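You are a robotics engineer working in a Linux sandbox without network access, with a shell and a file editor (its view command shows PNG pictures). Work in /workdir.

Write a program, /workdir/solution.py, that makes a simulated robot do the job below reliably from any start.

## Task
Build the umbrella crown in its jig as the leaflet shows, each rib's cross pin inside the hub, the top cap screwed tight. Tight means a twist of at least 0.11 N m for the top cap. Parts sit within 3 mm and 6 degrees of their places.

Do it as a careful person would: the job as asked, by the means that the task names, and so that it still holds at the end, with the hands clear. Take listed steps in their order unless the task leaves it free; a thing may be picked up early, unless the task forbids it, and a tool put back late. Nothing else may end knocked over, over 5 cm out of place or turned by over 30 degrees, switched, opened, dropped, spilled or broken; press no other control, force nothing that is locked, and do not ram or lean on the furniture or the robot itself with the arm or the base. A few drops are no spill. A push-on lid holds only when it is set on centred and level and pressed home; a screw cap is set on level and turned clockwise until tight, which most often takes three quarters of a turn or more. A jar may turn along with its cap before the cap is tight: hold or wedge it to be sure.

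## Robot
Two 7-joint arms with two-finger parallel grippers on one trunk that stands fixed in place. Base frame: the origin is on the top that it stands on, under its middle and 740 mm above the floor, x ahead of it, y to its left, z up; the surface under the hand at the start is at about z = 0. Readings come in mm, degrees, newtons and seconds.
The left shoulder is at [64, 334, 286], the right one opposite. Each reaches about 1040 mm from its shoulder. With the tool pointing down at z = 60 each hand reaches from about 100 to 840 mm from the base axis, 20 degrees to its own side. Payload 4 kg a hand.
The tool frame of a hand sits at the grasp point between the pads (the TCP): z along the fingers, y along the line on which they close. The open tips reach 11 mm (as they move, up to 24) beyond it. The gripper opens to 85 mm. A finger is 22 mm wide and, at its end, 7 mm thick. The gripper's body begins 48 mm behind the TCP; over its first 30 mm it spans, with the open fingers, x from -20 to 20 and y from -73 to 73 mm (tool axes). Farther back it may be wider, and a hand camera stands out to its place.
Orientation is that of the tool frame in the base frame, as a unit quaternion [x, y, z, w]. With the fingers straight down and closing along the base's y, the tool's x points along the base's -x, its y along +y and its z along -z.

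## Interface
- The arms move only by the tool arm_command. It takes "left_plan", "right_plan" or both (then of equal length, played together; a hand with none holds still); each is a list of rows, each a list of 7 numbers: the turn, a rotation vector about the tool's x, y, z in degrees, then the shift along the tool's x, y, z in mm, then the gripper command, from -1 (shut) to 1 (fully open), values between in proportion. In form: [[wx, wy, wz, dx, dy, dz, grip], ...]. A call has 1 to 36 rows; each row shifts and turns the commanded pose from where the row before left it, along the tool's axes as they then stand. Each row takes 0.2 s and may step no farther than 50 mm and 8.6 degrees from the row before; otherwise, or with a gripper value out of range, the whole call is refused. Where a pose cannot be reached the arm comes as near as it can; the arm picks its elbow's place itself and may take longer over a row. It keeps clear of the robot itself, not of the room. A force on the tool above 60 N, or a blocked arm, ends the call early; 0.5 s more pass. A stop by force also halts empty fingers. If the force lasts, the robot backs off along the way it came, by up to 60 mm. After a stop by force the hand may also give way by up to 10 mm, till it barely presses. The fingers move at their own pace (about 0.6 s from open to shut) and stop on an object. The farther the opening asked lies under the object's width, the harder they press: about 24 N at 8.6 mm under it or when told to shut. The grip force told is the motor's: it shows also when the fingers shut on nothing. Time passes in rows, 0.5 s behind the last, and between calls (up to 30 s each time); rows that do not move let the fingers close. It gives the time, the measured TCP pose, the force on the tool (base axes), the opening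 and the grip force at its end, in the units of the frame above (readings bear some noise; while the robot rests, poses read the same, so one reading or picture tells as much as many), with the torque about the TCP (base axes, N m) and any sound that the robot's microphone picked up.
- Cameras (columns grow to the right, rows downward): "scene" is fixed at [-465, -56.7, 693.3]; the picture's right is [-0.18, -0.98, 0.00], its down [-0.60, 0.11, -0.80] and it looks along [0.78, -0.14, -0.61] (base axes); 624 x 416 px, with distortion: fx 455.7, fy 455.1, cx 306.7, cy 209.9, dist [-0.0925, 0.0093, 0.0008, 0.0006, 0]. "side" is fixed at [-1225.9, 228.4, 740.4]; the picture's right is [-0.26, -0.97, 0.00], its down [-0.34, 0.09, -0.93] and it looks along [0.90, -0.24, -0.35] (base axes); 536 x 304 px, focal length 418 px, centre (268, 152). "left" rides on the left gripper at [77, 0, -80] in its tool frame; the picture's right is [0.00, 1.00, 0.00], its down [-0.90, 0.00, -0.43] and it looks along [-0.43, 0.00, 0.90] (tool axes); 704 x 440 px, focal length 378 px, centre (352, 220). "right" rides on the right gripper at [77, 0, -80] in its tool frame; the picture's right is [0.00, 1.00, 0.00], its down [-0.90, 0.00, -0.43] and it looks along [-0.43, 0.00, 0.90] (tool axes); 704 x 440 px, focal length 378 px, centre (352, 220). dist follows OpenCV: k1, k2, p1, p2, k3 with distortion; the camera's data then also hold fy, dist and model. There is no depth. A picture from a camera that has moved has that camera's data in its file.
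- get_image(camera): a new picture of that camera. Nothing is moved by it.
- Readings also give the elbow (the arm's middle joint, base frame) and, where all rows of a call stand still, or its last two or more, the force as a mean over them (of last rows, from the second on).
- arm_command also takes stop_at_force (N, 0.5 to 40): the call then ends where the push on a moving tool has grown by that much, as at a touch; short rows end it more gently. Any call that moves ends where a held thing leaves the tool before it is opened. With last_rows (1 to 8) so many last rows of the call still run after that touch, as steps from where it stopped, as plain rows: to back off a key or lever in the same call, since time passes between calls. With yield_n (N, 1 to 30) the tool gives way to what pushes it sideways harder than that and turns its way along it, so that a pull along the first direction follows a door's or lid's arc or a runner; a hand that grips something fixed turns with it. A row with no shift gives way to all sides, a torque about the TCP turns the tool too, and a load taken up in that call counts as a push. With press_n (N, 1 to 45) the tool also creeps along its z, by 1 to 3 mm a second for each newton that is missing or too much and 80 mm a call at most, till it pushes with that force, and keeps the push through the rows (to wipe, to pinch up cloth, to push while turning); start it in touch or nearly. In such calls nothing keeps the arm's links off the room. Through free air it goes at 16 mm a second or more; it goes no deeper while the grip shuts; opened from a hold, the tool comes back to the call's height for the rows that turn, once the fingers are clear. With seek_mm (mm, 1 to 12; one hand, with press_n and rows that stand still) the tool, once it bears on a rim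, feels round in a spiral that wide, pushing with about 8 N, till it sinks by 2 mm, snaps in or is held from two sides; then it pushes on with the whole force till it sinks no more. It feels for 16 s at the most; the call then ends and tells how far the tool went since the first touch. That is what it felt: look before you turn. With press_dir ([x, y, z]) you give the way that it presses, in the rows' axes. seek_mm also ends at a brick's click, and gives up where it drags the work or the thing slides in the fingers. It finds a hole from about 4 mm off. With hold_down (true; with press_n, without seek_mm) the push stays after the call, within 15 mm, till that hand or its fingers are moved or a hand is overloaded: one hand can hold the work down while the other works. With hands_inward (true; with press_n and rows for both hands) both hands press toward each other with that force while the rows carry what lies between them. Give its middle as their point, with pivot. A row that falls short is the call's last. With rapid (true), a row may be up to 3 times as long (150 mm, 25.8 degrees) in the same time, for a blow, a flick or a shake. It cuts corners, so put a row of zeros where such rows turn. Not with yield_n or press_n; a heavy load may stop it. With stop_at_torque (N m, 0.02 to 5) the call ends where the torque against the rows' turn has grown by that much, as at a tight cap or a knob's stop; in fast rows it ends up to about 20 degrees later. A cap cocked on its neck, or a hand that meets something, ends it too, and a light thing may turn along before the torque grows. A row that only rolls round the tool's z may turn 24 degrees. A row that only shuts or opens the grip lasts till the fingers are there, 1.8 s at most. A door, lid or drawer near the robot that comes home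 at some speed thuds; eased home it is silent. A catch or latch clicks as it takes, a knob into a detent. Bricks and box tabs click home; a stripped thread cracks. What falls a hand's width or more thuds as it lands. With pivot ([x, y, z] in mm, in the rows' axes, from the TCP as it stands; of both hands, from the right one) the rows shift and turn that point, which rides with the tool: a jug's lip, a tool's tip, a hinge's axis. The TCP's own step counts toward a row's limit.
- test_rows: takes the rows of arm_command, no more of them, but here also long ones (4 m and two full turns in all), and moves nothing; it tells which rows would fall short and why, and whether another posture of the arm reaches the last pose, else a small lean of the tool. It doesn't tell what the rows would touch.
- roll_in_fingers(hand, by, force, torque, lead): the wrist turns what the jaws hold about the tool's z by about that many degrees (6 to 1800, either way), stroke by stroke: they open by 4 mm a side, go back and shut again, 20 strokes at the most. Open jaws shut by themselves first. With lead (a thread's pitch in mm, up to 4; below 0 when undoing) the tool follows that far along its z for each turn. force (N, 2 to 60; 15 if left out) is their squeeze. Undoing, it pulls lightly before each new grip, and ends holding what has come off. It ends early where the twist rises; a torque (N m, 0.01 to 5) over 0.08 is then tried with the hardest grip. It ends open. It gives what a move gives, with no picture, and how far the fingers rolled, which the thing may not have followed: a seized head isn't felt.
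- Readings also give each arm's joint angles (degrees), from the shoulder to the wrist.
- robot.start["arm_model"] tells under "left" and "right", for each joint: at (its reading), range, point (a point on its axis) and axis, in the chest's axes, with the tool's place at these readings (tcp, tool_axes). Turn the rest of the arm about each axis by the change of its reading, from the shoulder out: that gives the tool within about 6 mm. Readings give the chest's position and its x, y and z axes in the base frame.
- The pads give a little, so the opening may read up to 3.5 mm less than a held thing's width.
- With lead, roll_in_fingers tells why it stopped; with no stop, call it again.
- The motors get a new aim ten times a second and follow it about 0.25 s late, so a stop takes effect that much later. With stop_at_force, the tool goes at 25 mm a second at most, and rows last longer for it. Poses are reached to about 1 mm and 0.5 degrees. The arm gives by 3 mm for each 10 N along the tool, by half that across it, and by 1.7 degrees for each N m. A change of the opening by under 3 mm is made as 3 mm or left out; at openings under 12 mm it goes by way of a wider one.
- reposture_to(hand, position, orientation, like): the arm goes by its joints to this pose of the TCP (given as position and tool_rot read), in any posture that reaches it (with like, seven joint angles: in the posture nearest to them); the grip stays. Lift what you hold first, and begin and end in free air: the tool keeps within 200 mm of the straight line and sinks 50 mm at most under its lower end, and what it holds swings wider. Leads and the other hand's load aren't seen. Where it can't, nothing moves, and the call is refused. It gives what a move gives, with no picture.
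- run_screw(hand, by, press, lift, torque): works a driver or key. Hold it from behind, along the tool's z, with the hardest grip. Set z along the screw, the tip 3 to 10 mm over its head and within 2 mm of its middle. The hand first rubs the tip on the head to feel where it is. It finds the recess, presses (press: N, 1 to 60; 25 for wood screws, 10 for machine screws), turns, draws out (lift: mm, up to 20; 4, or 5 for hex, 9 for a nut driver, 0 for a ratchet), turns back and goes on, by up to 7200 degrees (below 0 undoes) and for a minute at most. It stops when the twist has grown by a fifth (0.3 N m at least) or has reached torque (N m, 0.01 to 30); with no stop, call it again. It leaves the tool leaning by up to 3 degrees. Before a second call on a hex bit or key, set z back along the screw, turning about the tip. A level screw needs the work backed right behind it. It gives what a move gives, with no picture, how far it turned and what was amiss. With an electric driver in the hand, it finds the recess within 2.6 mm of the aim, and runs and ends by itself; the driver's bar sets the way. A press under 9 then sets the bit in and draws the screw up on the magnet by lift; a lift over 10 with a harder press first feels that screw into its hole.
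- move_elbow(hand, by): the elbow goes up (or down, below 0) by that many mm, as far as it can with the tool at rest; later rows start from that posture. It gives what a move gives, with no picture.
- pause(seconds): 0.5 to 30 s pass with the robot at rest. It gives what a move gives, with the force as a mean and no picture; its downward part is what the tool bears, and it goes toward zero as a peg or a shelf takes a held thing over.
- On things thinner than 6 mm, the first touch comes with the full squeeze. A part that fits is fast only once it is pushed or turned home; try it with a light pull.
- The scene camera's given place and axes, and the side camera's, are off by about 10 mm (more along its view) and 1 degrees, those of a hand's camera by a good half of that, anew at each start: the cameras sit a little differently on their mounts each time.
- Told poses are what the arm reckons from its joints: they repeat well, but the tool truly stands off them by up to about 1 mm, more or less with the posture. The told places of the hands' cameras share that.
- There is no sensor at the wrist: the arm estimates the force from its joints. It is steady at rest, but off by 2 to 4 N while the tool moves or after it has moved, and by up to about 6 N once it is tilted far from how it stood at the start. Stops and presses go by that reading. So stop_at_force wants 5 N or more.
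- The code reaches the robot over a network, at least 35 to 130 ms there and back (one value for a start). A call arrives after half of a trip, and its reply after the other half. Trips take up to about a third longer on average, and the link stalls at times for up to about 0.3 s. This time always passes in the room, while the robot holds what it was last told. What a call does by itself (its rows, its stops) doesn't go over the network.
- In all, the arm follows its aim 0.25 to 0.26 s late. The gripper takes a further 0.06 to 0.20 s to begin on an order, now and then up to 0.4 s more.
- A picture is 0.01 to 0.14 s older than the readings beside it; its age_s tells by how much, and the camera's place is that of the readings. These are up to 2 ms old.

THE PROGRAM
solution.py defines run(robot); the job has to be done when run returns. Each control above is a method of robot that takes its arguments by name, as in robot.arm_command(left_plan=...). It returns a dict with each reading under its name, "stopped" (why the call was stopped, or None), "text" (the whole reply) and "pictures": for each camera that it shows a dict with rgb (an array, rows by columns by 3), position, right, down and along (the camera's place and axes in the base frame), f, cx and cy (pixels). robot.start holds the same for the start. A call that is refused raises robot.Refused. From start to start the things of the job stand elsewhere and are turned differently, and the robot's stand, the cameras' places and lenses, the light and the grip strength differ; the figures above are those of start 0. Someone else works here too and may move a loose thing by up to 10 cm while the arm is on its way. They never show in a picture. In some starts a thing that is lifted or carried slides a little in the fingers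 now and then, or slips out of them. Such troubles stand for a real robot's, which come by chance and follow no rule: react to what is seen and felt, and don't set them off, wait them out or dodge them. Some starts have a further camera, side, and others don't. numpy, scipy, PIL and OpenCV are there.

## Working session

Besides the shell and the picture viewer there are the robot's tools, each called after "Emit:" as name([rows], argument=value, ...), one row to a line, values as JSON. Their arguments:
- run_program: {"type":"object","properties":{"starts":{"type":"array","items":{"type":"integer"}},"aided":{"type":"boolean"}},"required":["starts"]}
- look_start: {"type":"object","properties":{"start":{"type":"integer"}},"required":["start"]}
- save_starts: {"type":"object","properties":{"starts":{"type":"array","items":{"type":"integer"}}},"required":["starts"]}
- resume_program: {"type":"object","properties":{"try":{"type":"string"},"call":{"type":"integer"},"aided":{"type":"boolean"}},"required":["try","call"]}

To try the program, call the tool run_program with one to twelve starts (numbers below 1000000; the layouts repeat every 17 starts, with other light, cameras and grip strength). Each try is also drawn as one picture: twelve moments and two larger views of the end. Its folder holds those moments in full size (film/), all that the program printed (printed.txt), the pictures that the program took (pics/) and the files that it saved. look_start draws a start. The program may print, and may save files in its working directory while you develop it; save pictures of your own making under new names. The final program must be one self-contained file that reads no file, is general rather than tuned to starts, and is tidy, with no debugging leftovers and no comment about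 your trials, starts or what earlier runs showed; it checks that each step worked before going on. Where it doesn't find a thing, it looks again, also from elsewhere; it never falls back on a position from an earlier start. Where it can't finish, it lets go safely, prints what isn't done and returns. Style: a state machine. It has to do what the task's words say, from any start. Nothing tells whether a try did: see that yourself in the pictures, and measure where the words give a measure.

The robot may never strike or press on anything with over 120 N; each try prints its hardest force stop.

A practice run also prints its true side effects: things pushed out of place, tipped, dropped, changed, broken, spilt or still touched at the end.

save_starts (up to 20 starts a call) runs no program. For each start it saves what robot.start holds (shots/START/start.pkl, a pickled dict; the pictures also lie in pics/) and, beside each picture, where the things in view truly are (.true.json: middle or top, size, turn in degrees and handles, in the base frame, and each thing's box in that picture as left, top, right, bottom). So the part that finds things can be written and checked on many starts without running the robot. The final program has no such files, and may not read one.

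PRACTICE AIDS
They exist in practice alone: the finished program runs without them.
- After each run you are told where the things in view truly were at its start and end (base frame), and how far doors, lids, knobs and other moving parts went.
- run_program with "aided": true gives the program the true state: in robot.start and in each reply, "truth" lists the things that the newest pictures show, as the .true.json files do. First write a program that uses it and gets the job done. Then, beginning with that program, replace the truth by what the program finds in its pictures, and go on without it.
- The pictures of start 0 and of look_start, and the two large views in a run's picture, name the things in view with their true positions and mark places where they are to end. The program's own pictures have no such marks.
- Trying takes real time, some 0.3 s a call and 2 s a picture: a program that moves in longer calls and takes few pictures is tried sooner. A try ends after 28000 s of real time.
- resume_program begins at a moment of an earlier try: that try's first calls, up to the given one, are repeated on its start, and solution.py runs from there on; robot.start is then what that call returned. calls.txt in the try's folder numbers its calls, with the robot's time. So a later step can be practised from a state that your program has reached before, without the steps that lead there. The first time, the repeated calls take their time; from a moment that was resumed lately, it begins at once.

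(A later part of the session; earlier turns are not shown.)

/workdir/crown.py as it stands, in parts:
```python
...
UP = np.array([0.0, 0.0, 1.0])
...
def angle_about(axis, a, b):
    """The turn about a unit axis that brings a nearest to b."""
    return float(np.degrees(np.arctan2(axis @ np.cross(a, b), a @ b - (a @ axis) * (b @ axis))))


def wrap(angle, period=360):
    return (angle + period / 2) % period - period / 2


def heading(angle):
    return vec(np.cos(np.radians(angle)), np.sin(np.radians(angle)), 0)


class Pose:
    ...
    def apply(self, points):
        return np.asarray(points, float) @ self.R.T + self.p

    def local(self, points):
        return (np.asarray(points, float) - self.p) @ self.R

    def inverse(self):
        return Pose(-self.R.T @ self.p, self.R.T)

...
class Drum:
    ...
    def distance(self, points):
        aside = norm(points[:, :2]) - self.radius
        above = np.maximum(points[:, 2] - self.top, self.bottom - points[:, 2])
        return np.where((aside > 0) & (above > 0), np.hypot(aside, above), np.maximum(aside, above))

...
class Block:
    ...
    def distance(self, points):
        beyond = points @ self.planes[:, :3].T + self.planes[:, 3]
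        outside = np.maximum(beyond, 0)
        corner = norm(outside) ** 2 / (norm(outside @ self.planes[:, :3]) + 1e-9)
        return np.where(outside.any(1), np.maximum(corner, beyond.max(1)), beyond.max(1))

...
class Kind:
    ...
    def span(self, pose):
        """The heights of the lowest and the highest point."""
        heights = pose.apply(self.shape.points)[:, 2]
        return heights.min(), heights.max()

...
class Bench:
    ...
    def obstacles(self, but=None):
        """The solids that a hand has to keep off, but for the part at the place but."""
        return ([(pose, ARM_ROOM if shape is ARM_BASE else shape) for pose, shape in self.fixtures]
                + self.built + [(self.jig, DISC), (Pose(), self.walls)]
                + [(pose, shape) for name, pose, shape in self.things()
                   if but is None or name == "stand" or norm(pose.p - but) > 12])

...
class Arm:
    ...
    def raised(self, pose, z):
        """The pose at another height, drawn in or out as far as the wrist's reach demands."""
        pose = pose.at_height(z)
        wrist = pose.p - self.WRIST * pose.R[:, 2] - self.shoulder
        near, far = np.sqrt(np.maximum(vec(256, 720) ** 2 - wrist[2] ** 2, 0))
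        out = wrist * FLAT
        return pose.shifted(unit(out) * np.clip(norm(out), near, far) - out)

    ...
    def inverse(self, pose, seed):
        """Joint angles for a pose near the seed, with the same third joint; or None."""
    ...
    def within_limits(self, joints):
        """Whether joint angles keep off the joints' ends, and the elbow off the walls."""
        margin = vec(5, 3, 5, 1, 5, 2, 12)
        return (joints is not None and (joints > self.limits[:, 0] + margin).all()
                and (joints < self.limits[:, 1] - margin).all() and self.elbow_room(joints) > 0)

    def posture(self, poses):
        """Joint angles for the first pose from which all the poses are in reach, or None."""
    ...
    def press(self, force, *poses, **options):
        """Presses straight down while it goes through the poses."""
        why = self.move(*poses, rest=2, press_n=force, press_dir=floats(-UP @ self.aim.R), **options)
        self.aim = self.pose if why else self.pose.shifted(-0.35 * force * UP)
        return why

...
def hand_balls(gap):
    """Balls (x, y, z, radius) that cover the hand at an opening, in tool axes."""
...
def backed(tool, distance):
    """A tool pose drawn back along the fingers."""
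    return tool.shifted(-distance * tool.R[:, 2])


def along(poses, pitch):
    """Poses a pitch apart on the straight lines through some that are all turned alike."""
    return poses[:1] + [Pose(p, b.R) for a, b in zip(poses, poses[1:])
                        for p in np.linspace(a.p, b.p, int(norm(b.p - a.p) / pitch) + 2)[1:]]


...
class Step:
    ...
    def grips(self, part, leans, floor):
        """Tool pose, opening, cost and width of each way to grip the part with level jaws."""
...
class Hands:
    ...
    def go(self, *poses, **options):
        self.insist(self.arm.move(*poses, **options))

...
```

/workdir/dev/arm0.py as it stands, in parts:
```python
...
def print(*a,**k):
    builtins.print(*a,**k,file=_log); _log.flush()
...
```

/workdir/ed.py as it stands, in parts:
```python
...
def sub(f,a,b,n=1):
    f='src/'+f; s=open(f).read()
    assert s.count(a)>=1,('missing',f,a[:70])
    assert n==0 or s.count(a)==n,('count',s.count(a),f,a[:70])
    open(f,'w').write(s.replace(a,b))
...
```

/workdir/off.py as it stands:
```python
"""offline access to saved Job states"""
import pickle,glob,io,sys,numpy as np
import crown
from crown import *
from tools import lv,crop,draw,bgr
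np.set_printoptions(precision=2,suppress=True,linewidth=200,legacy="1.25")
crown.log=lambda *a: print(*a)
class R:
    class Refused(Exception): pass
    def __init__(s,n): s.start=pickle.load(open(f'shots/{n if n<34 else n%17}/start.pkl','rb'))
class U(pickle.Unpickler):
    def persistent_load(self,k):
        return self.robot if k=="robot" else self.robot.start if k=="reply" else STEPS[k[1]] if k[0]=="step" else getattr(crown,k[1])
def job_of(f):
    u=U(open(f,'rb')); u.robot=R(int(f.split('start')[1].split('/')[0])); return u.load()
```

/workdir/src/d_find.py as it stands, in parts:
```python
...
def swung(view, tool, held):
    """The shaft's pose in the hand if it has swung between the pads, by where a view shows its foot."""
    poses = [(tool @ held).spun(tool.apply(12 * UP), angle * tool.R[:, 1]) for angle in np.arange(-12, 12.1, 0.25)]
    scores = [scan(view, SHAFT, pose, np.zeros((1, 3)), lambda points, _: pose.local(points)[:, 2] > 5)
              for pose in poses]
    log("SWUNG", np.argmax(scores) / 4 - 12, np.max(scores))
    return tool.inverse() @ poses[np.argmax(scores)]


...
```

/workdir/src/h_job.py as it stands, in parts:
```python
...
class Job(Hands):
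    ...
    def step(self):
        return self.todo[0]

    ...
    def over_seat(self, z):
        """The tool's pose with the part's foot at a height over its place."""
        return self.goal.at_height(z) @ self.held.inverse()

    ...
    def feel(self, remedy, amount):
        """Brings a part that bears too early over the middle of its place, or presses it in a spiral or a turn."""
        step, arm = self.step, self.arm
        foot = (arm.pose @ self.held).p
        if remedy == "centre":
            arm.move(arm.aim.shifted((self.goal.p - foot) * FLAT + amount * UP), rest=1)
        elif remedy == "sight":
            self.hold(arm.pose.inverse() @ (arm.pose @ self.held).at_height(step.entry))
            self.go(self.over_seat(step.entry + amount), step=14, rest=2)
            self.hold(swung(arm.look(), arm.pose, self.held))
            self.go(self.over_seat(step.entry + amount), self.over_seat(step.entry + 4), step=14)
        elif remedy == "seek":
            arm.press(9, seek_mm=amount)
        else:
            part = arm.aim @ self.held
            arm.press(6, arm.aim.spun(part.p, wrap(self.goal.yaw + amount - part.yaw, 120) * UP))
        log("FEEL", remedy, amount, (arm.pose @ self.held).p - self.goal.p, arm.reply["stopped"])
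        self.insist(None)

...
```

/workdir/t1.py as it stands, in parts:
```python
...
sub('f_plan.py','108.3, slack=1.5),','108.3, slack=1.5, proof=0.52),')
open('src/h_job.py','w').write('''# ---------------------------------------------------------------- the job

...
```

```bash
cd /workdir && cut -c1-200 runs/028_start346/log.txt | grep -v "^  File\|^    "
```

```text
PLACE [330.18 160.57 100.4 ] -90 [-14.  -1.   0. 125. -14.  59. -69.] 0
   . l t139.3 aim [290.57 412.51 160.  ] y-65 t12 err [ 0.23 -0.51  0.6 ] F[ 0.7  1.3 -0.2] g8.8 q[-27   6   9 134 -18  44 -66]  
   . l t140.8 aim [305.63 323.74 226.4 ] y-90 t12 err [ 0.27 -0.24 -0.1 ] F[ 1.   1.9 -0.4] g8.8 q[-15  -1  -2 125 -13  59 -70]  
   . l t141.8 aim [305.63 323.74 226.4 ] y-90 t12 err [ 0.07  0.16 -0.3 ] F[ 1.   1.7 -0.8] g8.8 q[-15  -1  -2 125 -13  59 -70]  
TEST 4 0 0 [4. 0. 0.]
   . l t143.7 aim [330.19 156.66 227.23] y-90 t12 err [-0.39 -0.26  0.17] F[0.7 1.7 0.6] g8.8 q[   5    5  -19  120  -12   52 -106]  
   . l t145.8 aim [330.19 156.66 127.23] y-90 t12 err [-0.19  0.24 -0.33] F[0.3 1.2 2.5] g8.8 q[   7   17  -18  130  -12   29 -104]  
   . l t147.1 aim [330.19 156.66  91.23] y-90 t12 err [-0.19  0.24 30.97] F[0.6 1.2 2.8] g8.8 q[   7   18  -18  130  -12   28 -104] stopped in row 3 (left hand): the force on the tool changed by as mu
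SEAT shaft [ 0.17  0.26 20.97] stopped in row 3 (left hand): the force on the tool changed by as much as was asked; the commanded pose now lies on the row's line, as far along as the tool got
   . l t148.0 aim [330.02 156.4  123.2 ] y-90 t12 err [-0.12  0.3  -0.1 ] F[-0.5  0.8  0.7] g8.8 q[   7   18  -18  130  -12   28 -104]  
FEEL centre 1 [-0.07 -0.08 21.87] None
   . l t148.9 aim [330.02 156.4   91.23] y-90 t12 err [ 0.08  0.2  30.97] F[-1.4  1.   2.1] g8.8 q[   7   18  -18  130  -12   28 -104] stopped in row 2 (left hand): the force on the tool changed by as
SEAT shaft [ 0.27 -0.04 20.97] stopped in row 2 (left hand): the force on the tool changed by as much as was asked; the commanded pose now lies on the row's line, as far along as the tool got
   . l t150.7 aim [330.19 156.66 167.2 ] y-90 t12 err [-0.09  0.24 -0.  ] F[-0.7 -0.1 -1. ] g8.8 q[   7   11  -17  126  -12   39 -105]  
   [v000] left [330.1 156.9 167.2]
SWUNG -3.0 0.5919366599865413
   . l t152.3 aim [330.19 156.04 126.31] y-90 t9 err [-0.09  0.06 -0.11] F[-0.2  0.1  2.8] g8.8 q[  12   17  -16  128   -6   31 -112]  
FEEL sight 45 [ 0.14  0.09 25.89] None
   . l t154.4 aim [330.19 156.04  90.31] y-90 t9 err [-0.29  0.86 10.19] F[0.2 2.3 3.3] g8.8 q[  12   21  -15  131   -6   25 -111] stopped in row 8 (left hand): the force on the tool changed by as muc
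SEAT shaft [0.07 0.77 0.19] stopped in row 8 (left hand): the force on the tool changed by as much as was asked; the commanded pose now lies on the row's line, as far along as the tool got
RESULT [-0.14  0.   -0.2 ] [ 0.06  0.87 -0.04]
   . l t155.8 aim [330.19 156.04 130.5 ] y-90 t9 err [-0.59 -0.54 -0.4 ] F[ 0.6 -0.3 -0.9] g8.8 q[  12   16  -15  128   -7   32 -111]  
   . l t156.9 aim [330.18 160.57 226.4 ] y-90 t12 err [-0.48  0.23 -0.1 ] F[ 0.2  1.7 -1.7] g8.8 q[   7    5  -15  120  -13   52 -105]  
TEST 0 5 0 [ 6.53  0.   -1.46]
   . l t157.9 aim [330.18 161.59 226.14] y-90 t17 err [ 0.02 -0.29 -0.44] F[-0.9  0.7  1.4] g8.8 q[  3   4 -14 122 -20  51 -94]  
   . l t160.0 aim [330.18 161.59 126.14] y-90 t17 err [-0.48 -0.49 -0.54] F[0.7 1.1 1.9] g8.8 q[  3  17 -15 132 -26  28 -86]  
   . l t161.1 aim [330.18 161.59  90.14] y-90 t17 err [-0.68 -0.49 31.46] F[0.5 1.2 2.1] g8.8 q[  3  18 -15 132 -26  28 -85] stopped in row 3 (left hand): the force on the tool changed by as much as w
SEAT shaft [-0.7  -0.44 21.46] stopped in row 3 (left hand): the force on the tool changed by as much as was asked; the commanded pose now lies on the row's line, as far along as the tool got
   . l t162.1 aim [330.88 162.03 122.6 ] y-90 t17 err [-0.38 -0.83 -0.2 ] F[ 0.7  1.5 -0.1] g8.8 q[  3  18 -15 132 -26  28 -85]  
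FEEL centre 1 [ 0.3  -0.59 22.27] None
   . l t163.0 aim [330.88 162.03  90.14] y-90 t17 err [ 0.02 -0.63 31.46] F[0.3 0.5 2.1] g8.8 q[  4  18 -15 132 -26  28 -85] stopped in row 2 (left hand): the force on the tool changed by as much as w
SEAT shaft [ 0.82 -0.27 21.47] stopped in row 2 (left hand): the force on the tool changed by as much as was asked; the commanded pose now lies on the row's line, as far along as the tool got
   . l t164.8 aim [330.18 161.59 166.61] y-90 t17 err [-0.48 -0.19 -0.21] F[ 0.6  1.2 -0.9] g8.8 q[  4  11 -13 129 -23  38 -90]  
   [v001] left [329.7 161.4 166.4]
SWUNG -5.25 0.5898179430608345
   . l t166.4 aim [330.18 160.52 125.88] y-90 t12 err [-0.28 -0.72 -0.48] F[0.2 0.5 2.9] g8.8 q[ 14  16  -9 130 -17  30 -99]  
FEEL sight 45 [-0.44 -0.84 25.53] None
   . l t168.5 aim [330.18 160.52  89.88] y-90 t12 err [ 0.12 -0.42 10.42] F[-0.5  1.8  2.9] g8.8 q[ 14  20 -10 132 -18  24 -96] stopped in row 8 (left hand): the force on the tool changed by as much a
SEAT shaft [ 0.09 -0.41  0.42] stopped in row 8 (left hand): the force on the tool changed by as much as was asked; the commanded pose now lies on the row's line, as far along as the tool got
RESULT [-0.44  0.   -0.46] [ 0.09 -0.08 -0.12]
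   . l t169.8 aim [330.18 160.52 130.3 ] y-90 t12 err [-0.78 -0.72 -0.1 ] F[ 0.5  1.2 -1.1] g8.8 q[ 14  16  -8 130 -17  31 -99]  
   . l t170.9 aim [330.18 160.57 226.4 ] y-90 t12 err [-0.18 -0.57 -0.2 ] F[-0.6  0.4 -0.1] g8.8 q[  15    4   -7  120  -13   52 -104]  
TEST -5 0 4 [-5.  0.  4.]
   . l t171.9 aim [330.16 166.29 229.28] y-90 t12 err [-0.36 -0.39  0.02] F[ 0.8 -0.1  0.2] g8.8 q[  14    4   -6  120  -13   53 -103]  
   . l t174.2 aim [330.16 166.29 129.28] y-90 t12 err [-0.56 -0.49  0.22] F[0.7 0.5 1.2] g8.8 q[ 14  16  -7 130 -17  31 -97]  
   . l t175.4 aim [330.16 166.29  93.28] y-90 t12 err [-0.26 -0.39 29.12] F[0.9 0.5 2.8] g8.8 q[ 14  17  -7 131 -18  30 -96] stopped in row 4 (left hand): the force on the tool changed by as much as w
SEAT shaft [-0.29  0.01 19.07] stopped in row 4 (left hand): the force on the tool changed by as much as was asked; the commanded pose now lies on the row's line, as far along as the tool got
   . l t176.4 aim [330.45 166.28 123.4 ] y-90 t12 err [-0.65 -0.48 -0.2 ] F[0.7 0.9 0.9] g8.8 q[ 14  16  -7 131 -18  30 -96]  
FEEL centre 1 [-0.39 -0.09 19.87] None
   . l t177.4 aim [330.45 166.28  93.28] y-90 t12 err [-0.35 -0.58 28.82] F[1.  0.7 2.6] g8.8 q[ 14  17  -7 131 -18  30 -96] stopped in row 2 (left hand): the force on the tool changed by as much as w
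SEAT shaft [-0.09 -0.19 18.77] stopped in row 2 (left hand): the force on the tool changed by as much as was asked; the commanded pose now lies on the row's line, as far along as the tool got
   . l t179.2 aim [330.16 166.28 167.05] y-90 t12 err [-0.56 -0.48  0.25] F[ 0.1  1.6 -1. ] g8.8 q[  15   10   -6  127  -16   40 -100]  
   [v002] left [329.6 165.8 167.3]
SWUNG 4.0 0.4777957624721452
   . l t180.8 aim [330.16 167.09 125.85] y-90 t16 err [-0.76 -0.39  0.15] F[-0.1  0.7  0.6] g8.8 q[  9  16  -8 132 -26  30 -84]  
FEEL sight 45 [-0.92 -0.25 26.13] None
   . l t182.7 aim [330.16 167.09  89.85] y-90 t16 err [-0.26 -1.19 14.65] F[ 1.  -1.  -3.5] g8.8 q[  9  20  -9 134 -29  25 -82] stopped in row 7 (left hand): the force on the tool changed by as much a
SEAT shaft [-0.17 -0.8   4.6 ] stopped in row 7 (left hand): the force on the tool changed by as much as was asked; the commanded pose now lies on the row's line, as far along as the tool got
RESULT [-0.35 -0.    0.11] [-0.17 -0.44  4.61]
   . l t184.1 aim [330.16 167.09 134.5 ] y-90 t16 err [-0.16  0.31  2.4 ] F[ 0.2  0.8 -1.3] g8.8 q[ 10  14  -7 131 -25  32 -86]  
   . l t185.3 aim [330.18 160.57 226.4 ] y-90 t12 err [-0.68  0.13  2.8 ] F[ 0.9  1.2 -0.8] g8.8 q[  16    4   -5  120  -14   53 -104]  
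TEST 0 -7 -3 [-9.3   0.   -1.92]
   . l t186.3 aim [330.18 158.86 223.63] y-90 t5 err [-0.68 -0.16  2.17] F[-0.4  1.1  0.5] g8.8 q[  22    6   -7  117   -4   55 -116]  
   . l t188.4 aim [330.18 158.86 123.63] y-90 t5 err [-0.58 -0.06  1.67] F[1.4 1.4 1.9] g8.8 q[  25   17   -4  127   -6   34 -114]  
   . l t189.5 aim [330.18 158.86  87.63] y-90 t5 err [-0.28 -0.16 34.87] F[-0.2  0.7  1.7] g8.8 q[  25   17   -4  128   -6   33 -114] stopped in row 3 (left hand): the force on the tool changed by as 
SEAT shaft [-0.05 -0.29 24.88] stopped in row 3 (left hand): the force on the tool changed by as much as was asked; the commanded pose now lies on the row's line, as far along as the tool got
   . l t190.4 aim [330.24 159.15 123.5 ] y-90 t5 err [-0.54 -0.45 -0.2 ] F[-0.2  0.3  1.5] g8.8 q[  25   17   -4  127   -6   33 -114]  
FEEL centre 1 [-0.5  -0.29 25.68] None
   . l t191.4 aim [330.24 159.15  87.63] y-90 t5 err [ 0.16 -0.75 35.07] F[-1.3  0.5  2. ] g8.8 q[  25   17   -4  127   -6   33 -114] stopped in row 2 (left hand): the force on the tool changed by as 
SEAT shaft [ 0.2  -0.59 25.08] stopped in row 2 (left hand): the force on the tool changed by as much as was asked; the commanded pose now lies on the row's line, as far along as the tool got
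   . l t193.2 aim [330.18 158.86 167.7 ] y-90 t5 err [-0.48  0.24  0.3 ] F[ 0.5 -0.4 -0.8] g8.8 q[  25   11   -4  124   -5   43 -115]  
   [v003] left [329.7 159.1 168. ]
SWUNG -2.0 0.3418943687710139
   . l t194.8 aim [330.19 158.44 126.73] y-90 t3 err [-0.79 -0.24 -0.43] F[0.5 1.1 1.1] g8.8 q[  28   17   -3  126   -2   35 -119]  
FEEL sight 45 [-0.79  0.05 25.56] None
   . l t195.9 aim [330.19 158.44  90.73] y-90 t3 err [-0.29 -0.54 31.87] F[-0.7  1.1  1.4] g8.8 q[  28   18   -3  126   -3   34 -119] stopped in row 3 (left hand): the force on the tool changed by as 
SEAT shaft [-0.29 -0.25 21.86] stopped in row 3 (left hand): the force on the tool changed by as much as was asked; the commanded pose now lies on the row's line, as far along as the tool got
   . l t208.7 aim [330.19 158.44 122.6 ] y-90 t3 err [ -3.39   2.86 -24.1 ] F[0.6 0.2 1.2] g8.8 q[  30   22   -1  127   -2   31 -120] stopped in row 2 (left hand): it sank and bears again, or is held 
FEEL seek 2 [-4.52  6.03 -2.27] stopped in row 2 (left hand): it sank and bears again, or is held from two sides; the commanded pose is now the measured one
   . l t211.4 aim [326.8  161.3  226.73] y-90 t1 err [0.7  0.6  0.67] F[-0.9  1.7 -0.6] g8.8 q[  31    7    0  115   -1   58 -120]  
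TROUBLE the shaft does not go into its place
RESULT [-11.71   0.     1.25] [ -3.69  18.24 127.68]
   . l t212.8 aim [326.8  161.3  256.73] y-90 t1 err [0.6  0.7  0.57] F[-0.3  1.9 -1.1] g8.8 q[  31    5    0  112   -1   64 -120]  
   . l t213.7 aim [330.18 160.57 226.4 ] y-90 t12 err [1.22 0.93 0.3 ] F[-1.2  0.6  0.4] g8.8 q[  23    4    3  120  -15   53 -102]  
TEST 2 2 -5 [ 4.63  0.   -5.52]
   . l t214.6 aim [330.19 157.83 221.94] y-90 t14 err [1.11 0.07 0.06] F[-0.5  1.8  0.7] g8.8 q[ 23   4   3 121 -17  51 -99]  
   . l t216.6 aim [330.19 157.83 129.94] y-90 t14 err [1.01 0.27 0.06] F[-0.1  0.6  1. ] g8.8 q[ 20  16   1 130 -26  32 -88]  
   . l t217.8 aim [330.19 157.83  85.94] y-90 t14 err [ 1.21  0.17 36.66] F[-0.2  0.4  2.6] g8.8 q[ 20  17   0 131 -27  30 -86] stopped in row 3 (left hand): the force on the tool changed by as much a
SEAT shaft [ 1.06  0.24 26.66] stopped in row 3 (left hand): the force on the tool changed by as much as was asked; the commanded pose now lies on the row's line, as far along as the tool got
   . l t218.7 aim [329.12 157.59 123.6 ] y-90 t14 err [1.18 0.31 0.1 ] F[1.5 1.2 0.4] g8.8 q[ 20  16   0 131 -27  30 -87]  
FEEL centre 1 [-0.04  0.14 27.76] None
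   . l t220.3 aim [329.12 157.59  85.94] y-90 t14 err [ 0.88 -0.49 23.06] F[ 1.   1.3 -1.3] g8.8 q[ 18  19  -1 132 -30  27 -83] stopped in row 5 (left hand): the force on the tool changed by as much a
SEAT shaft [-0.32 -1.61 13.09] stopped in row 5 (left hand): the force on the tool changed by as much as was asked; the commanded pose now lies on the row's line, as far along as the tool got
   . l t222.0 aim [330.2  157.93 154.03] y-90 t14 err [0.8  0.67 0.87] F[-0.4  0.2 -0.6] g8.8 q[ 21  12   2 128 -23  37 -91]  
   [v004] left [331.  158.6 154.9]
SWUNG -0.5 0.4380028910965153
   . l t223.7 aim [330.2  157.83 113.05] y-90 t13 err [ 1.8  -0.73  8.95] F[-2.7  0.7 20.6] g8.8 q[ 20  17   0 131 -27  30 -86]  
TROUBLE the left arm stopped: it fell short of its aim
RESULT [  1.85  -0.01 -14.  ] [ 1.81 -6.6  21.83]
   . l t225.0 aim [332.  157.1 152. ] y-90 t14 err [-1.3  1.3 -7.8] F[-0.4  1.4 -0.6] g8.8 q[ 22  13   2 129 -24  35 -90]  
Traceback (most recent call last):
<run_path>.Trouble: the left arm stopped: it fell short of its aim
```

```bash
cd /workdir && cat > e1.py <<'EOF'
from ed import *
sub('d_find.py','np.arange(-12, 12.1, 0.25)]','np.arange(-16, 16.1, 0.25)]')
sub('d_find.py','np.argmax(scores) / 4 - 12','np.argmax(scores) / 4 - 16')
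sub('h_job.py','''        elif remedy == "sight":
''','''        elif remedy == "sight" and foot[2] > step.entry - 7:
''')
sub('h_job.py','''            self.go(self.over_seat(step.entry + amount), self.over_seat(step.entry + 4), step=14)
''','''            self.go(self.over_seat(step.entry + amount), self.over_seat(step.entry + 10), step=14)
''')
sub('h_job.py','''        else:
            part = arm.aim @ self.held
            arm.press(6''','''        elif remedy == "spin":
            part = arm.aim @ self.held
            arm.press(6''')
EOF
python3 e1.py; python3 build.py dev/wrap.py; awk '/STEP plate/{f=1} f' runs/027_start354/log.txt | sed 's/array//g' | cut -c1-220 | head -70; sed -n 1,45p runs/027_start354/log.txt | grep SEEN | cut -c1-900; cat t5.py
```

```text
STEP plate 0
PLAN True None
PLAN False ('right', ([143.1 , 527.34,  30.76]), 120, 36, 32.8, 23, ([  72.,   64.,    0.,   45.,  -34.,   51., -115.]))
   > approach call 262
   . r t469.0 aim [174.99 472.1  160.  ] y120 t36 err [-0.39  0.1   0.3 ] F[ 0.4 -3.  -0.5] g14.7 q[  72   62    0   41  -32   55 -119]  
   . r t470.4 aim [174.99 472.1  118.55] y120 t36 err [ 0.21 -0.1   0.05] F[-0.8 -1.7 -1.1] g32.7 q[  72   64   -1   44  -33   51 -116]  
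   [v069] right [175.2 472.  118.6]
REFIND [([140.6, 535.7, 0.0], 0.0, 0.33)]
   > descend call 265
PLAN True None
PLAN False ('right', ([143.41, 525.21,  29.76]), 105, 44, 32.8, 25, ([ 74.,  56.,   0.,  72., -60.,  24., -99.]))
   . r t472.7 aim [164.69 439.76 360.  ] y120 t36 err [ 0.01 -0.76 -0.5 ] F[-0.4 -1.8 -2.5] g32.7 q[  73   53    3   23  -29   79 -132]  
   . r t474.9 aim [163.14 451.61 360.  ] y105 t44 err [-0.34  0.09  0.  ] F[ 0.4 -1.1 -1.5] g32.7 q[  75   42    1   51  -28   51 -138]  
   . r t477.5 aim [163.14 451.61 108.67] y105 t44 err [-0.14 -0.11 -0.87] F[ 0.4 -0.7  0.5] g32.7 q[  67   57  -15   72  -38   18 -113]  
   . r t479.2 aim [147.59 509.62  46.48] y105 t44 err [ 0.11 -0.22 -0.58] F[ 0.1 -0.2 -0.1] g32.7 q[  73   68  -11   57  -36   20 -118]  
   [v070] right [147.7 509.4  45.9]
NEAR [-0.42  0.36  0.  ] 0 0.74
   > grasp call 270
   . r t480.1 aim [144.47 520.04  35.69] y105 t44 err [-0.07  0.26  0.61] F[ 0.  -1.4 -0.1] g32.7 q[  74   70  -10   53  -36   21 -119]  
   . r t481.3 aim [142.99 525.57  29.76] y105 t44 err [ 0.11 -0.57 -0.76] F[-1.1 -1.6  1.5] g32.7 q[  74   72   -9   52  -36   22 -120]  
   . r t482.7 aim [142.99 525.57  29.76] y105 t44 err [ 0.41 -0.07  0.14] F[ 0.  -2.5  0.8] g17.1 q[  74   72   -9   51  -36   22 -120]  
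GRIP 17.1 [ 0.41 -0.07  0.14]
   [v071] right [143.4 525.5  29.9]
   . r t484.3 aim [162.71 451.97 108.67] y105 t44 err [-0.31 -0.77 -0.37] F[-0.6  0.  -1.4] g17.1 q[  67   57  -15   72  -37   18 -114]  
   > route call 275
PLAN True None
PLAN True ('right', ([189.89, 244.92,  28.92]), -180, 0, 32.8, 1, ([ 77.,  44.,   0.,  64.,  -0.,  72., -77.]))
SPOT [189.89 244.92   0.  ] [182.07 237.06  29.9 ] 44 [  94.   38.    0.  112.  -85.  -32. -135.]
   > set_down call 275
NOWAY there is no free way for the hand
   . r t489.8 aim [162.71 451.97 360.  ] y105 t44 err [-0.51 -0.37 -0.4 ] F[ 1.1 -1.5 -0.6] g17.1 q[  75   42    1   51  -28   51 -139]  
   SWING REFUSED [  75.   42.    1.   51.  -28.   51. -139.] [329.89 154.92 360.  ] [61. 35.  0. 47. -0. 97.  0.] it found no way there; nothing moved
NOWAY it found no way there; nothing moved
TROUBLE it found no way there; nothing moved
   > recover call 277
   . r t490.8 aim [162.71 451.97 360.  ] y105 t44 err [-0.01 -0.67 -0.2 ] F[ 1.  -1.5 -2.1] g17.1 q[  75   42    1   51  -28   51 -139]  
   > route call 278
PLAN True None
PLAN True ('right', ([189.89, 244.92,  28.92]), -180, 0, 32.8, 1, ([ 77.,  44.,   0.,  64.,  -0.,  72., -77.]))
SPOT [189.89 244.92   0.  ] [182.07 237.06  29.9 ] 44 [  94.   38.    0.  112.  -85.  -32. -135.]
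   > set_down call 278
NOWAY there is no free way for the hand
   SWING REFUSED [  75.   42.    1.   51.  -28.   51. -139.] [329.89 154.92 300.  ] [61. 35.  0. 59. -0. 86.  0.] it found no way there; nothing moved
NOWAY it found no way there; nothing moved
TROUBLE it found no way there; nothing moved
   > recover call 279
   . r t494.5 aim [162.71 451.97 360.  ] y105 t44 err [-0.01 -0.67 -0.1 ] F[ 0.9 -1.5 -2. ] g17.1 q[  75   42    1   51  -28   51 -139]  
   > route call 280
PLAN True None
PLAN True ('right', ([189.89, 244.92,  28.92]), -180, 0, 32.8, 1, ([ 77.,  44.,   0.,  64.,  -0.,  72., -77.]))
SPOT [189.89 244.92   0.  ] [182.07 237.06  29.9 ] 44 [  94.   38.    0.  112.  -85.  -32. -135.]
   > set_down call 280
NOWAY there is no free way for the hand
   SWING REFUSED [  75.   42.    1.   51.  -28.   51. -139.] [329.89 154.92 300.  ] [61. 35.  0. 59. -0. 86.  0.] it found no way there; nothing moved
NOWAY it found no way there; nothing moved
TROUBLE it found no way there; nothing moved
   > recover call 281
   . r t497.6 aim [162.71 451.97 360.  ] y105 t44 err [-0.01 -0.67 -0.1 ] F[ 0.9 -1.6 -2.1] g17.1 q[  75   42    1   51  -28   51 -139]  
   > route call 282
PLAN True None
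PLAN True ('right', ([189.89, 244.92,  28.92]), -180, 0, 32.8, 1, ([ 77.,  44.,   0.,  64.,  -0.,  72., -77.]))
SPOT [189.89 244.92   0.  ] [182.07 237.06  29.9 ] 44 [  94.   38.    0.  112.  -85.  -32. -135.]
   > set_down call 282
NOWAY there is no free way for the hand
   SWING REFUSED [  75.   42.    1.   51.  -28.   51. -139.] [329.89 154.92 300.  ] [61. 35.  0. 59. -0. 86.  0.] it found no way there; nothing moved
NOWAY it found no way there; nothing moved
TROUBLE it found no way there; nothing moved
   > recover call 283
   . r t500.8 aim [162.71 451.97 360.  ] y105 t44 err [-0.01 -0.67 -0.1 ] F[ 0.9 -1.7 -2.1] g17.1 q[  75   42    1   51  -28   51 -139]  
   > lay_aside call 284
SEEN (array([534.89, 249.92,   0.  ]), 3.0000000000000004) {'stand': [([421.0, 343.0], 0.55), ([408.0, 332.0], 0.37)], 'shaft': [([421.0, 343.0], 0.55), ([408.0, 332.0], 0.37)], 'runner': [([461.0, 224.0], 0.55), ([439.0, 207.0], 0.3)], 'spring': [([392.0, 418.0], 1.06), ([370.0, 397.0], 0.31)], 'hub': [([208.0, 140.0], 0.34), ([154.0, 505.0], 0.03)], 'rib': [([163.0, -24.0], 0.22), ([179.0, -46.0], 0.2), ([196.0, -70.0], 0.17), ([147.0, 1.0], 0.13), ([249.0, -126.0], 0.12), ([232.0, -101.0], 0.12)], 'plate': [([139.0, 534.0], 0.36), ([151.0, 514.0], 0.06)], 'washer': [([321.0, 293.0], 1.54)], 'cap': [([275.0, 340.0], 0.65), ([464.0, 225.0], 0.13)]}
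from off import *
names={id(v):k for k,v in vars(crown).items() if isinstance(v,(Shape,Drum))}
def worst(bench,tools,balls):
    obs=bench.obstacles()
    c=np.concatenate([t.apply(balls[:,:3]) for t in tools]); r=np.tile(balls[:,3],len(tools))
    ds=[(s.distance(p.local(c))-r) for p,s in obs]
    k=int(np.argmin([d.min() for d in ds])); i=ds[k].argmin()
    return round(ds[k].min(),1),names.get(id(obs[k][1]),'walls'),obs[k][0].p[:2].round(),balls[i%len(balls)].round(),c[i].round(),f"{i//len(balls)}/{len(tools)}"
def explain(bench,arm,goal,joints):
    balls=np.vstack([hand_balls(round(arm.gap)),arm.load])
    print('from',arm.joints.round(),arm.aim.p,'to',joints.round(),goal.p)
    climb=lambda pose,z:[pose] + [arm.raised(pose, level) for level in sorted({SAFE_HEIGHT, z}) if level > pose.p[2] + 1]
    for z in (160,235,310,385,460):
        up,down=climb(arm.aim,z),climb(goal,z)
        a,b=arm.inverse(up[-1],arm.joints),arm.inverse(down[-1],joints)
        if a is None or b is None: print(z,'ik',a,b); continue
        swing=np.linspace(a,b,40)
        aloft=[p for p in along(up,20)+along(down,20) if p.p[2]>158]
        print(z,b.round(),worst(bench,[arm.forward(q)[0] for q in swing],balls),'aloft',worst(bench,aloft,balls)[:2],round(min(map(arm.elbow_room,swing))))
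def setq(arm,q):
    pose=arm.forward(np.array(q,float))[0]; arm.aim=pose
    arm.reply=dict(arm.reply); arm.reply[arm.hand+'_joint angles']=q; arm.reply[arm.hand+'_position']=pose.p
    arm.reply[arm.hand+'_tool_rot']=Rotation.from_matrix(pose.R).as_quat()
if __name__=='__main__':
    j=job_of('runs/027_start354/s0275_set_down.pkl'); setq(j.arm,[67,57,-15,72,-37,18,-114]); explain(j.bench,j.arm,j.plan.way[0],j.plan.joints)
    setq(j.arm,[61,35,0,59,0,86,0]); explain(j.bench,j.arm,j.plan.way[0],j.plan.joints)
    j=job_of('runs/026_start1/s0082_set_down.pkl'); setq(j.arm,[62,25,-1,75,1,80,0]); explain(j.bench,j.arm,j.plan.way[0],j.plan.joints)
    j=job_of('runs/027_start353/s0117_search.pkl'); setq(j.arm,[36,7,-4,100,0,73,0]); j.arm.reply['left_finger_gap']=85
    def tr(goal,joints=None,detour=True): explain(j.bench,j.arm,goal,joints)
    j.travel=tr; j.arm.look=lambda:None; j.look_at(j.lookouts[0])
```

```bash
cd /workdir && cat > t9.py <<'EOF'
from off import *
import sys
j=job_of('runs/027_start354/s0265_descend.pkl')
step,bench=j.step,j.bench
part=j.sighting.pose; print(part.p, [a.shoulder for a in j.arms], bench.walls.sides)
low,high=step.kind.span(part)
clear=high+90
res=[]
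obs=bench.obstacles(part.p)
names={id(v):k for k,v in vars(crown).items() if isinstance(v,(Shape,Drum))}
L=j.arms[1]
for tool,opening,cost,width in step.grips(part,crown.LEANS,0):
    way=[backed(tool,(clear+24-tool.p[2])/max(.85,-tool.R[2,2])),tool]
    if not all(map(L.spans,way)): continue
    balls=hand_balls(opening); tools=along(way,12)
    c=np.concatenate([t.apply(balls[:,:3]) for t in tools]); r=np.tile(balls[:,3],len(tools))
    ds=[(s.distance(p.local(c))-r) for p,s in obs]
    k=int(np.argmin([d.min() for d in ds])); i=ds[k].argmin()
    q=L.posture(way)
    if q is None: continue
    res.append((cost,ds[k].min().round(1),round(wrap(tool.yaw+180)),round(angle_about(heading(tool.yaw+90+180),-UP,tool.R[:,2])),opening,names.get(id(obs[k][1]),'walls'),q.round(),L.within_limits(L.inverse(L.raised(way[0],160),q))))
res.sort(key=lambda r:r[0])
for r in res[:12]: print(r)
print()
for r in [r for r in res if r[1]>0][:12]: print(r)
EOF
python3 t9.py
```

```text
[140.59 535.75   0.  ] [array([  60.33, -330.08,  285.8 ]), array([ 60.07, 329.92, 285.8 ])] [[    1.      -0.01  -734.57]
 [   -0.8      0.6   -484.1 ]
 [    1.      -0.    -739.89]
 [    0.01    -1.    -430.51]
 [    0.       1.   -1054.92]
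 [    0.32     0.95 -1177.84]
 [    0.27     0.96 -1158.25]
 [   -0.83    -0.56  -231.29]
 [   -0.2     -0.98  -410.04]
 [   -0.56    -0.83  -339.01]]
(15.500000000067388, 74.2, 105, 12, 32.8, 'ARM_ROOM', array([-91.,  17., -15., 130.,  -2.,  44., 152.]), True)
(15.500000000067388, 110.3, -165, -12, 32.8, 'ARM_ROOM', array([-55.,  15.,   0., 133.,  12.,  42.,  31.]), True)
(15.500000000067391, 95.7, 0, 12, 32.8, 'ARM_ROOM', array([ -52.,   14.,    0.,  135.,   15.,   40., -140.]), True)
(15.500000000067391, 83.8, 15, 12, 32.8, 'ARM_ROOM', array([ -43.,   15.,   15.,  133.,    6.,   41., -142.]), True)
(15.500000000067391, 75.1, 30, 12, 32.8, 'ARM_ROOM', array([ -47.,   16.,   15.,  131.,    3.,   43., -151.]), True)
(15.500000000067391, 71.4, 45, 12, 32.8, 'ARM_ROOM', array([ -50.,   17.,   15.,  130.,   -0.,   45., -160.]), True)
(15.500000000067391, 72.4, 60, 12, 32.8, 'ARM_ROOM', array([ -42.,   19.,   30.,  130.,   -9.,   46., -161.]), False)
(15.500000000067391, 73.1, 75, 12, 32.8, 'ARM_ROOM', array([-95.,  21., -30., 128.,  11.,  47., 162.]), False)
(15.500000000067391, 71.1, 90, 12, 32.8, 'ARM_ROOM', array([-87.,  18., -15., 129.,   1.,  45., 161.]), True)
(15.500000000067391, 82.2, 120, 12, 32.8, 'ARM_ROOM', array([-94.,  16., -15., 132.,  -5.,  42., 144.]), True)
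(15.500000000067391, 93.8, 135, 12, 32.8, 'ARM_ROOM', array([-85.,  14.,   0., 135., -14.,  40., 142.]), True)
(15.500000000067391, 101.1, -180, -12, 32.8, 'ARM_ROOM', array([-52.,  14.,   0., 135.,  15.,  40.,  40.]), True)

(15.500000000067388, 74.2, 105, 12, 32.8, 'ARM_ROOM', array([-91.,  17., -15., 130.,  -2.,  44., 152.]), True)
(15.500000000067388, 110.3, -165, -12, 32.8, 'ARM_ROOM', array([-55.,  15.,   0., 133.,  12.,  42.,  31.]), True)
(15.500000000067391, 95.7, 0, 12, 32.8, 'ARM_ROOM', array([ -52.,   14.,    0.,  135.,   15.,   40., -140.]), True)
(15.500000000067391, 83.8, 15, 12, 32.8, 'ARM_ROOM', array([ -43.,   15.,   15.,  133.,    6.,   41., -142.]), True)
(15.500000000067391, 75.1, 30, 12, 32.8, 'ARM_ROOM', array([ -47.,   16.,   15.,  131.,    3.,   43., -151.]), True)
(15.500000000067391, 71.4, 45, 12, 32.8, 'ARM_ROOM', array([ -50.,   17.,   15.,  130.,   -0.,   45., -160.]), True)
(15.500000000067391, 72.4, 60, 12, 32.8, 'ARM_ROOM', array([ -42.,   19.,   30.,  130.,   -9.,   46., -161.]), False)
(15.500000000067391, 73.1, 75, 12, 32.8, 'ARM_ROOM', array([-95.,  21., -30., 128.,  11.,  47., 162.]), False)
(15.500000000067391, 71.1, 90, 12, 32.8, 'ARM_ROOM', array([-87.,  18., -15., 129.,   1.,  45., 161.]), True)
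(15.500000000067391, 82.2, 120, 12, 32.8, 'ARM_ROOM', array([-94.,  16., -15., 132.,  -5.,  42., 144.]), True)
(15.500000000067391, 93.8, 135, 12, 32.8, 'ARM_ROOM', array([-85.,  14.,   0., 135., -14.,  40., 142.]), True)
(15.500000000067391, 101.1, -180, -12, 32.8, 'ARM_ROOM', array([-52.,  14.,   0., 135.,  15.,  40.,  40.]), True)
```

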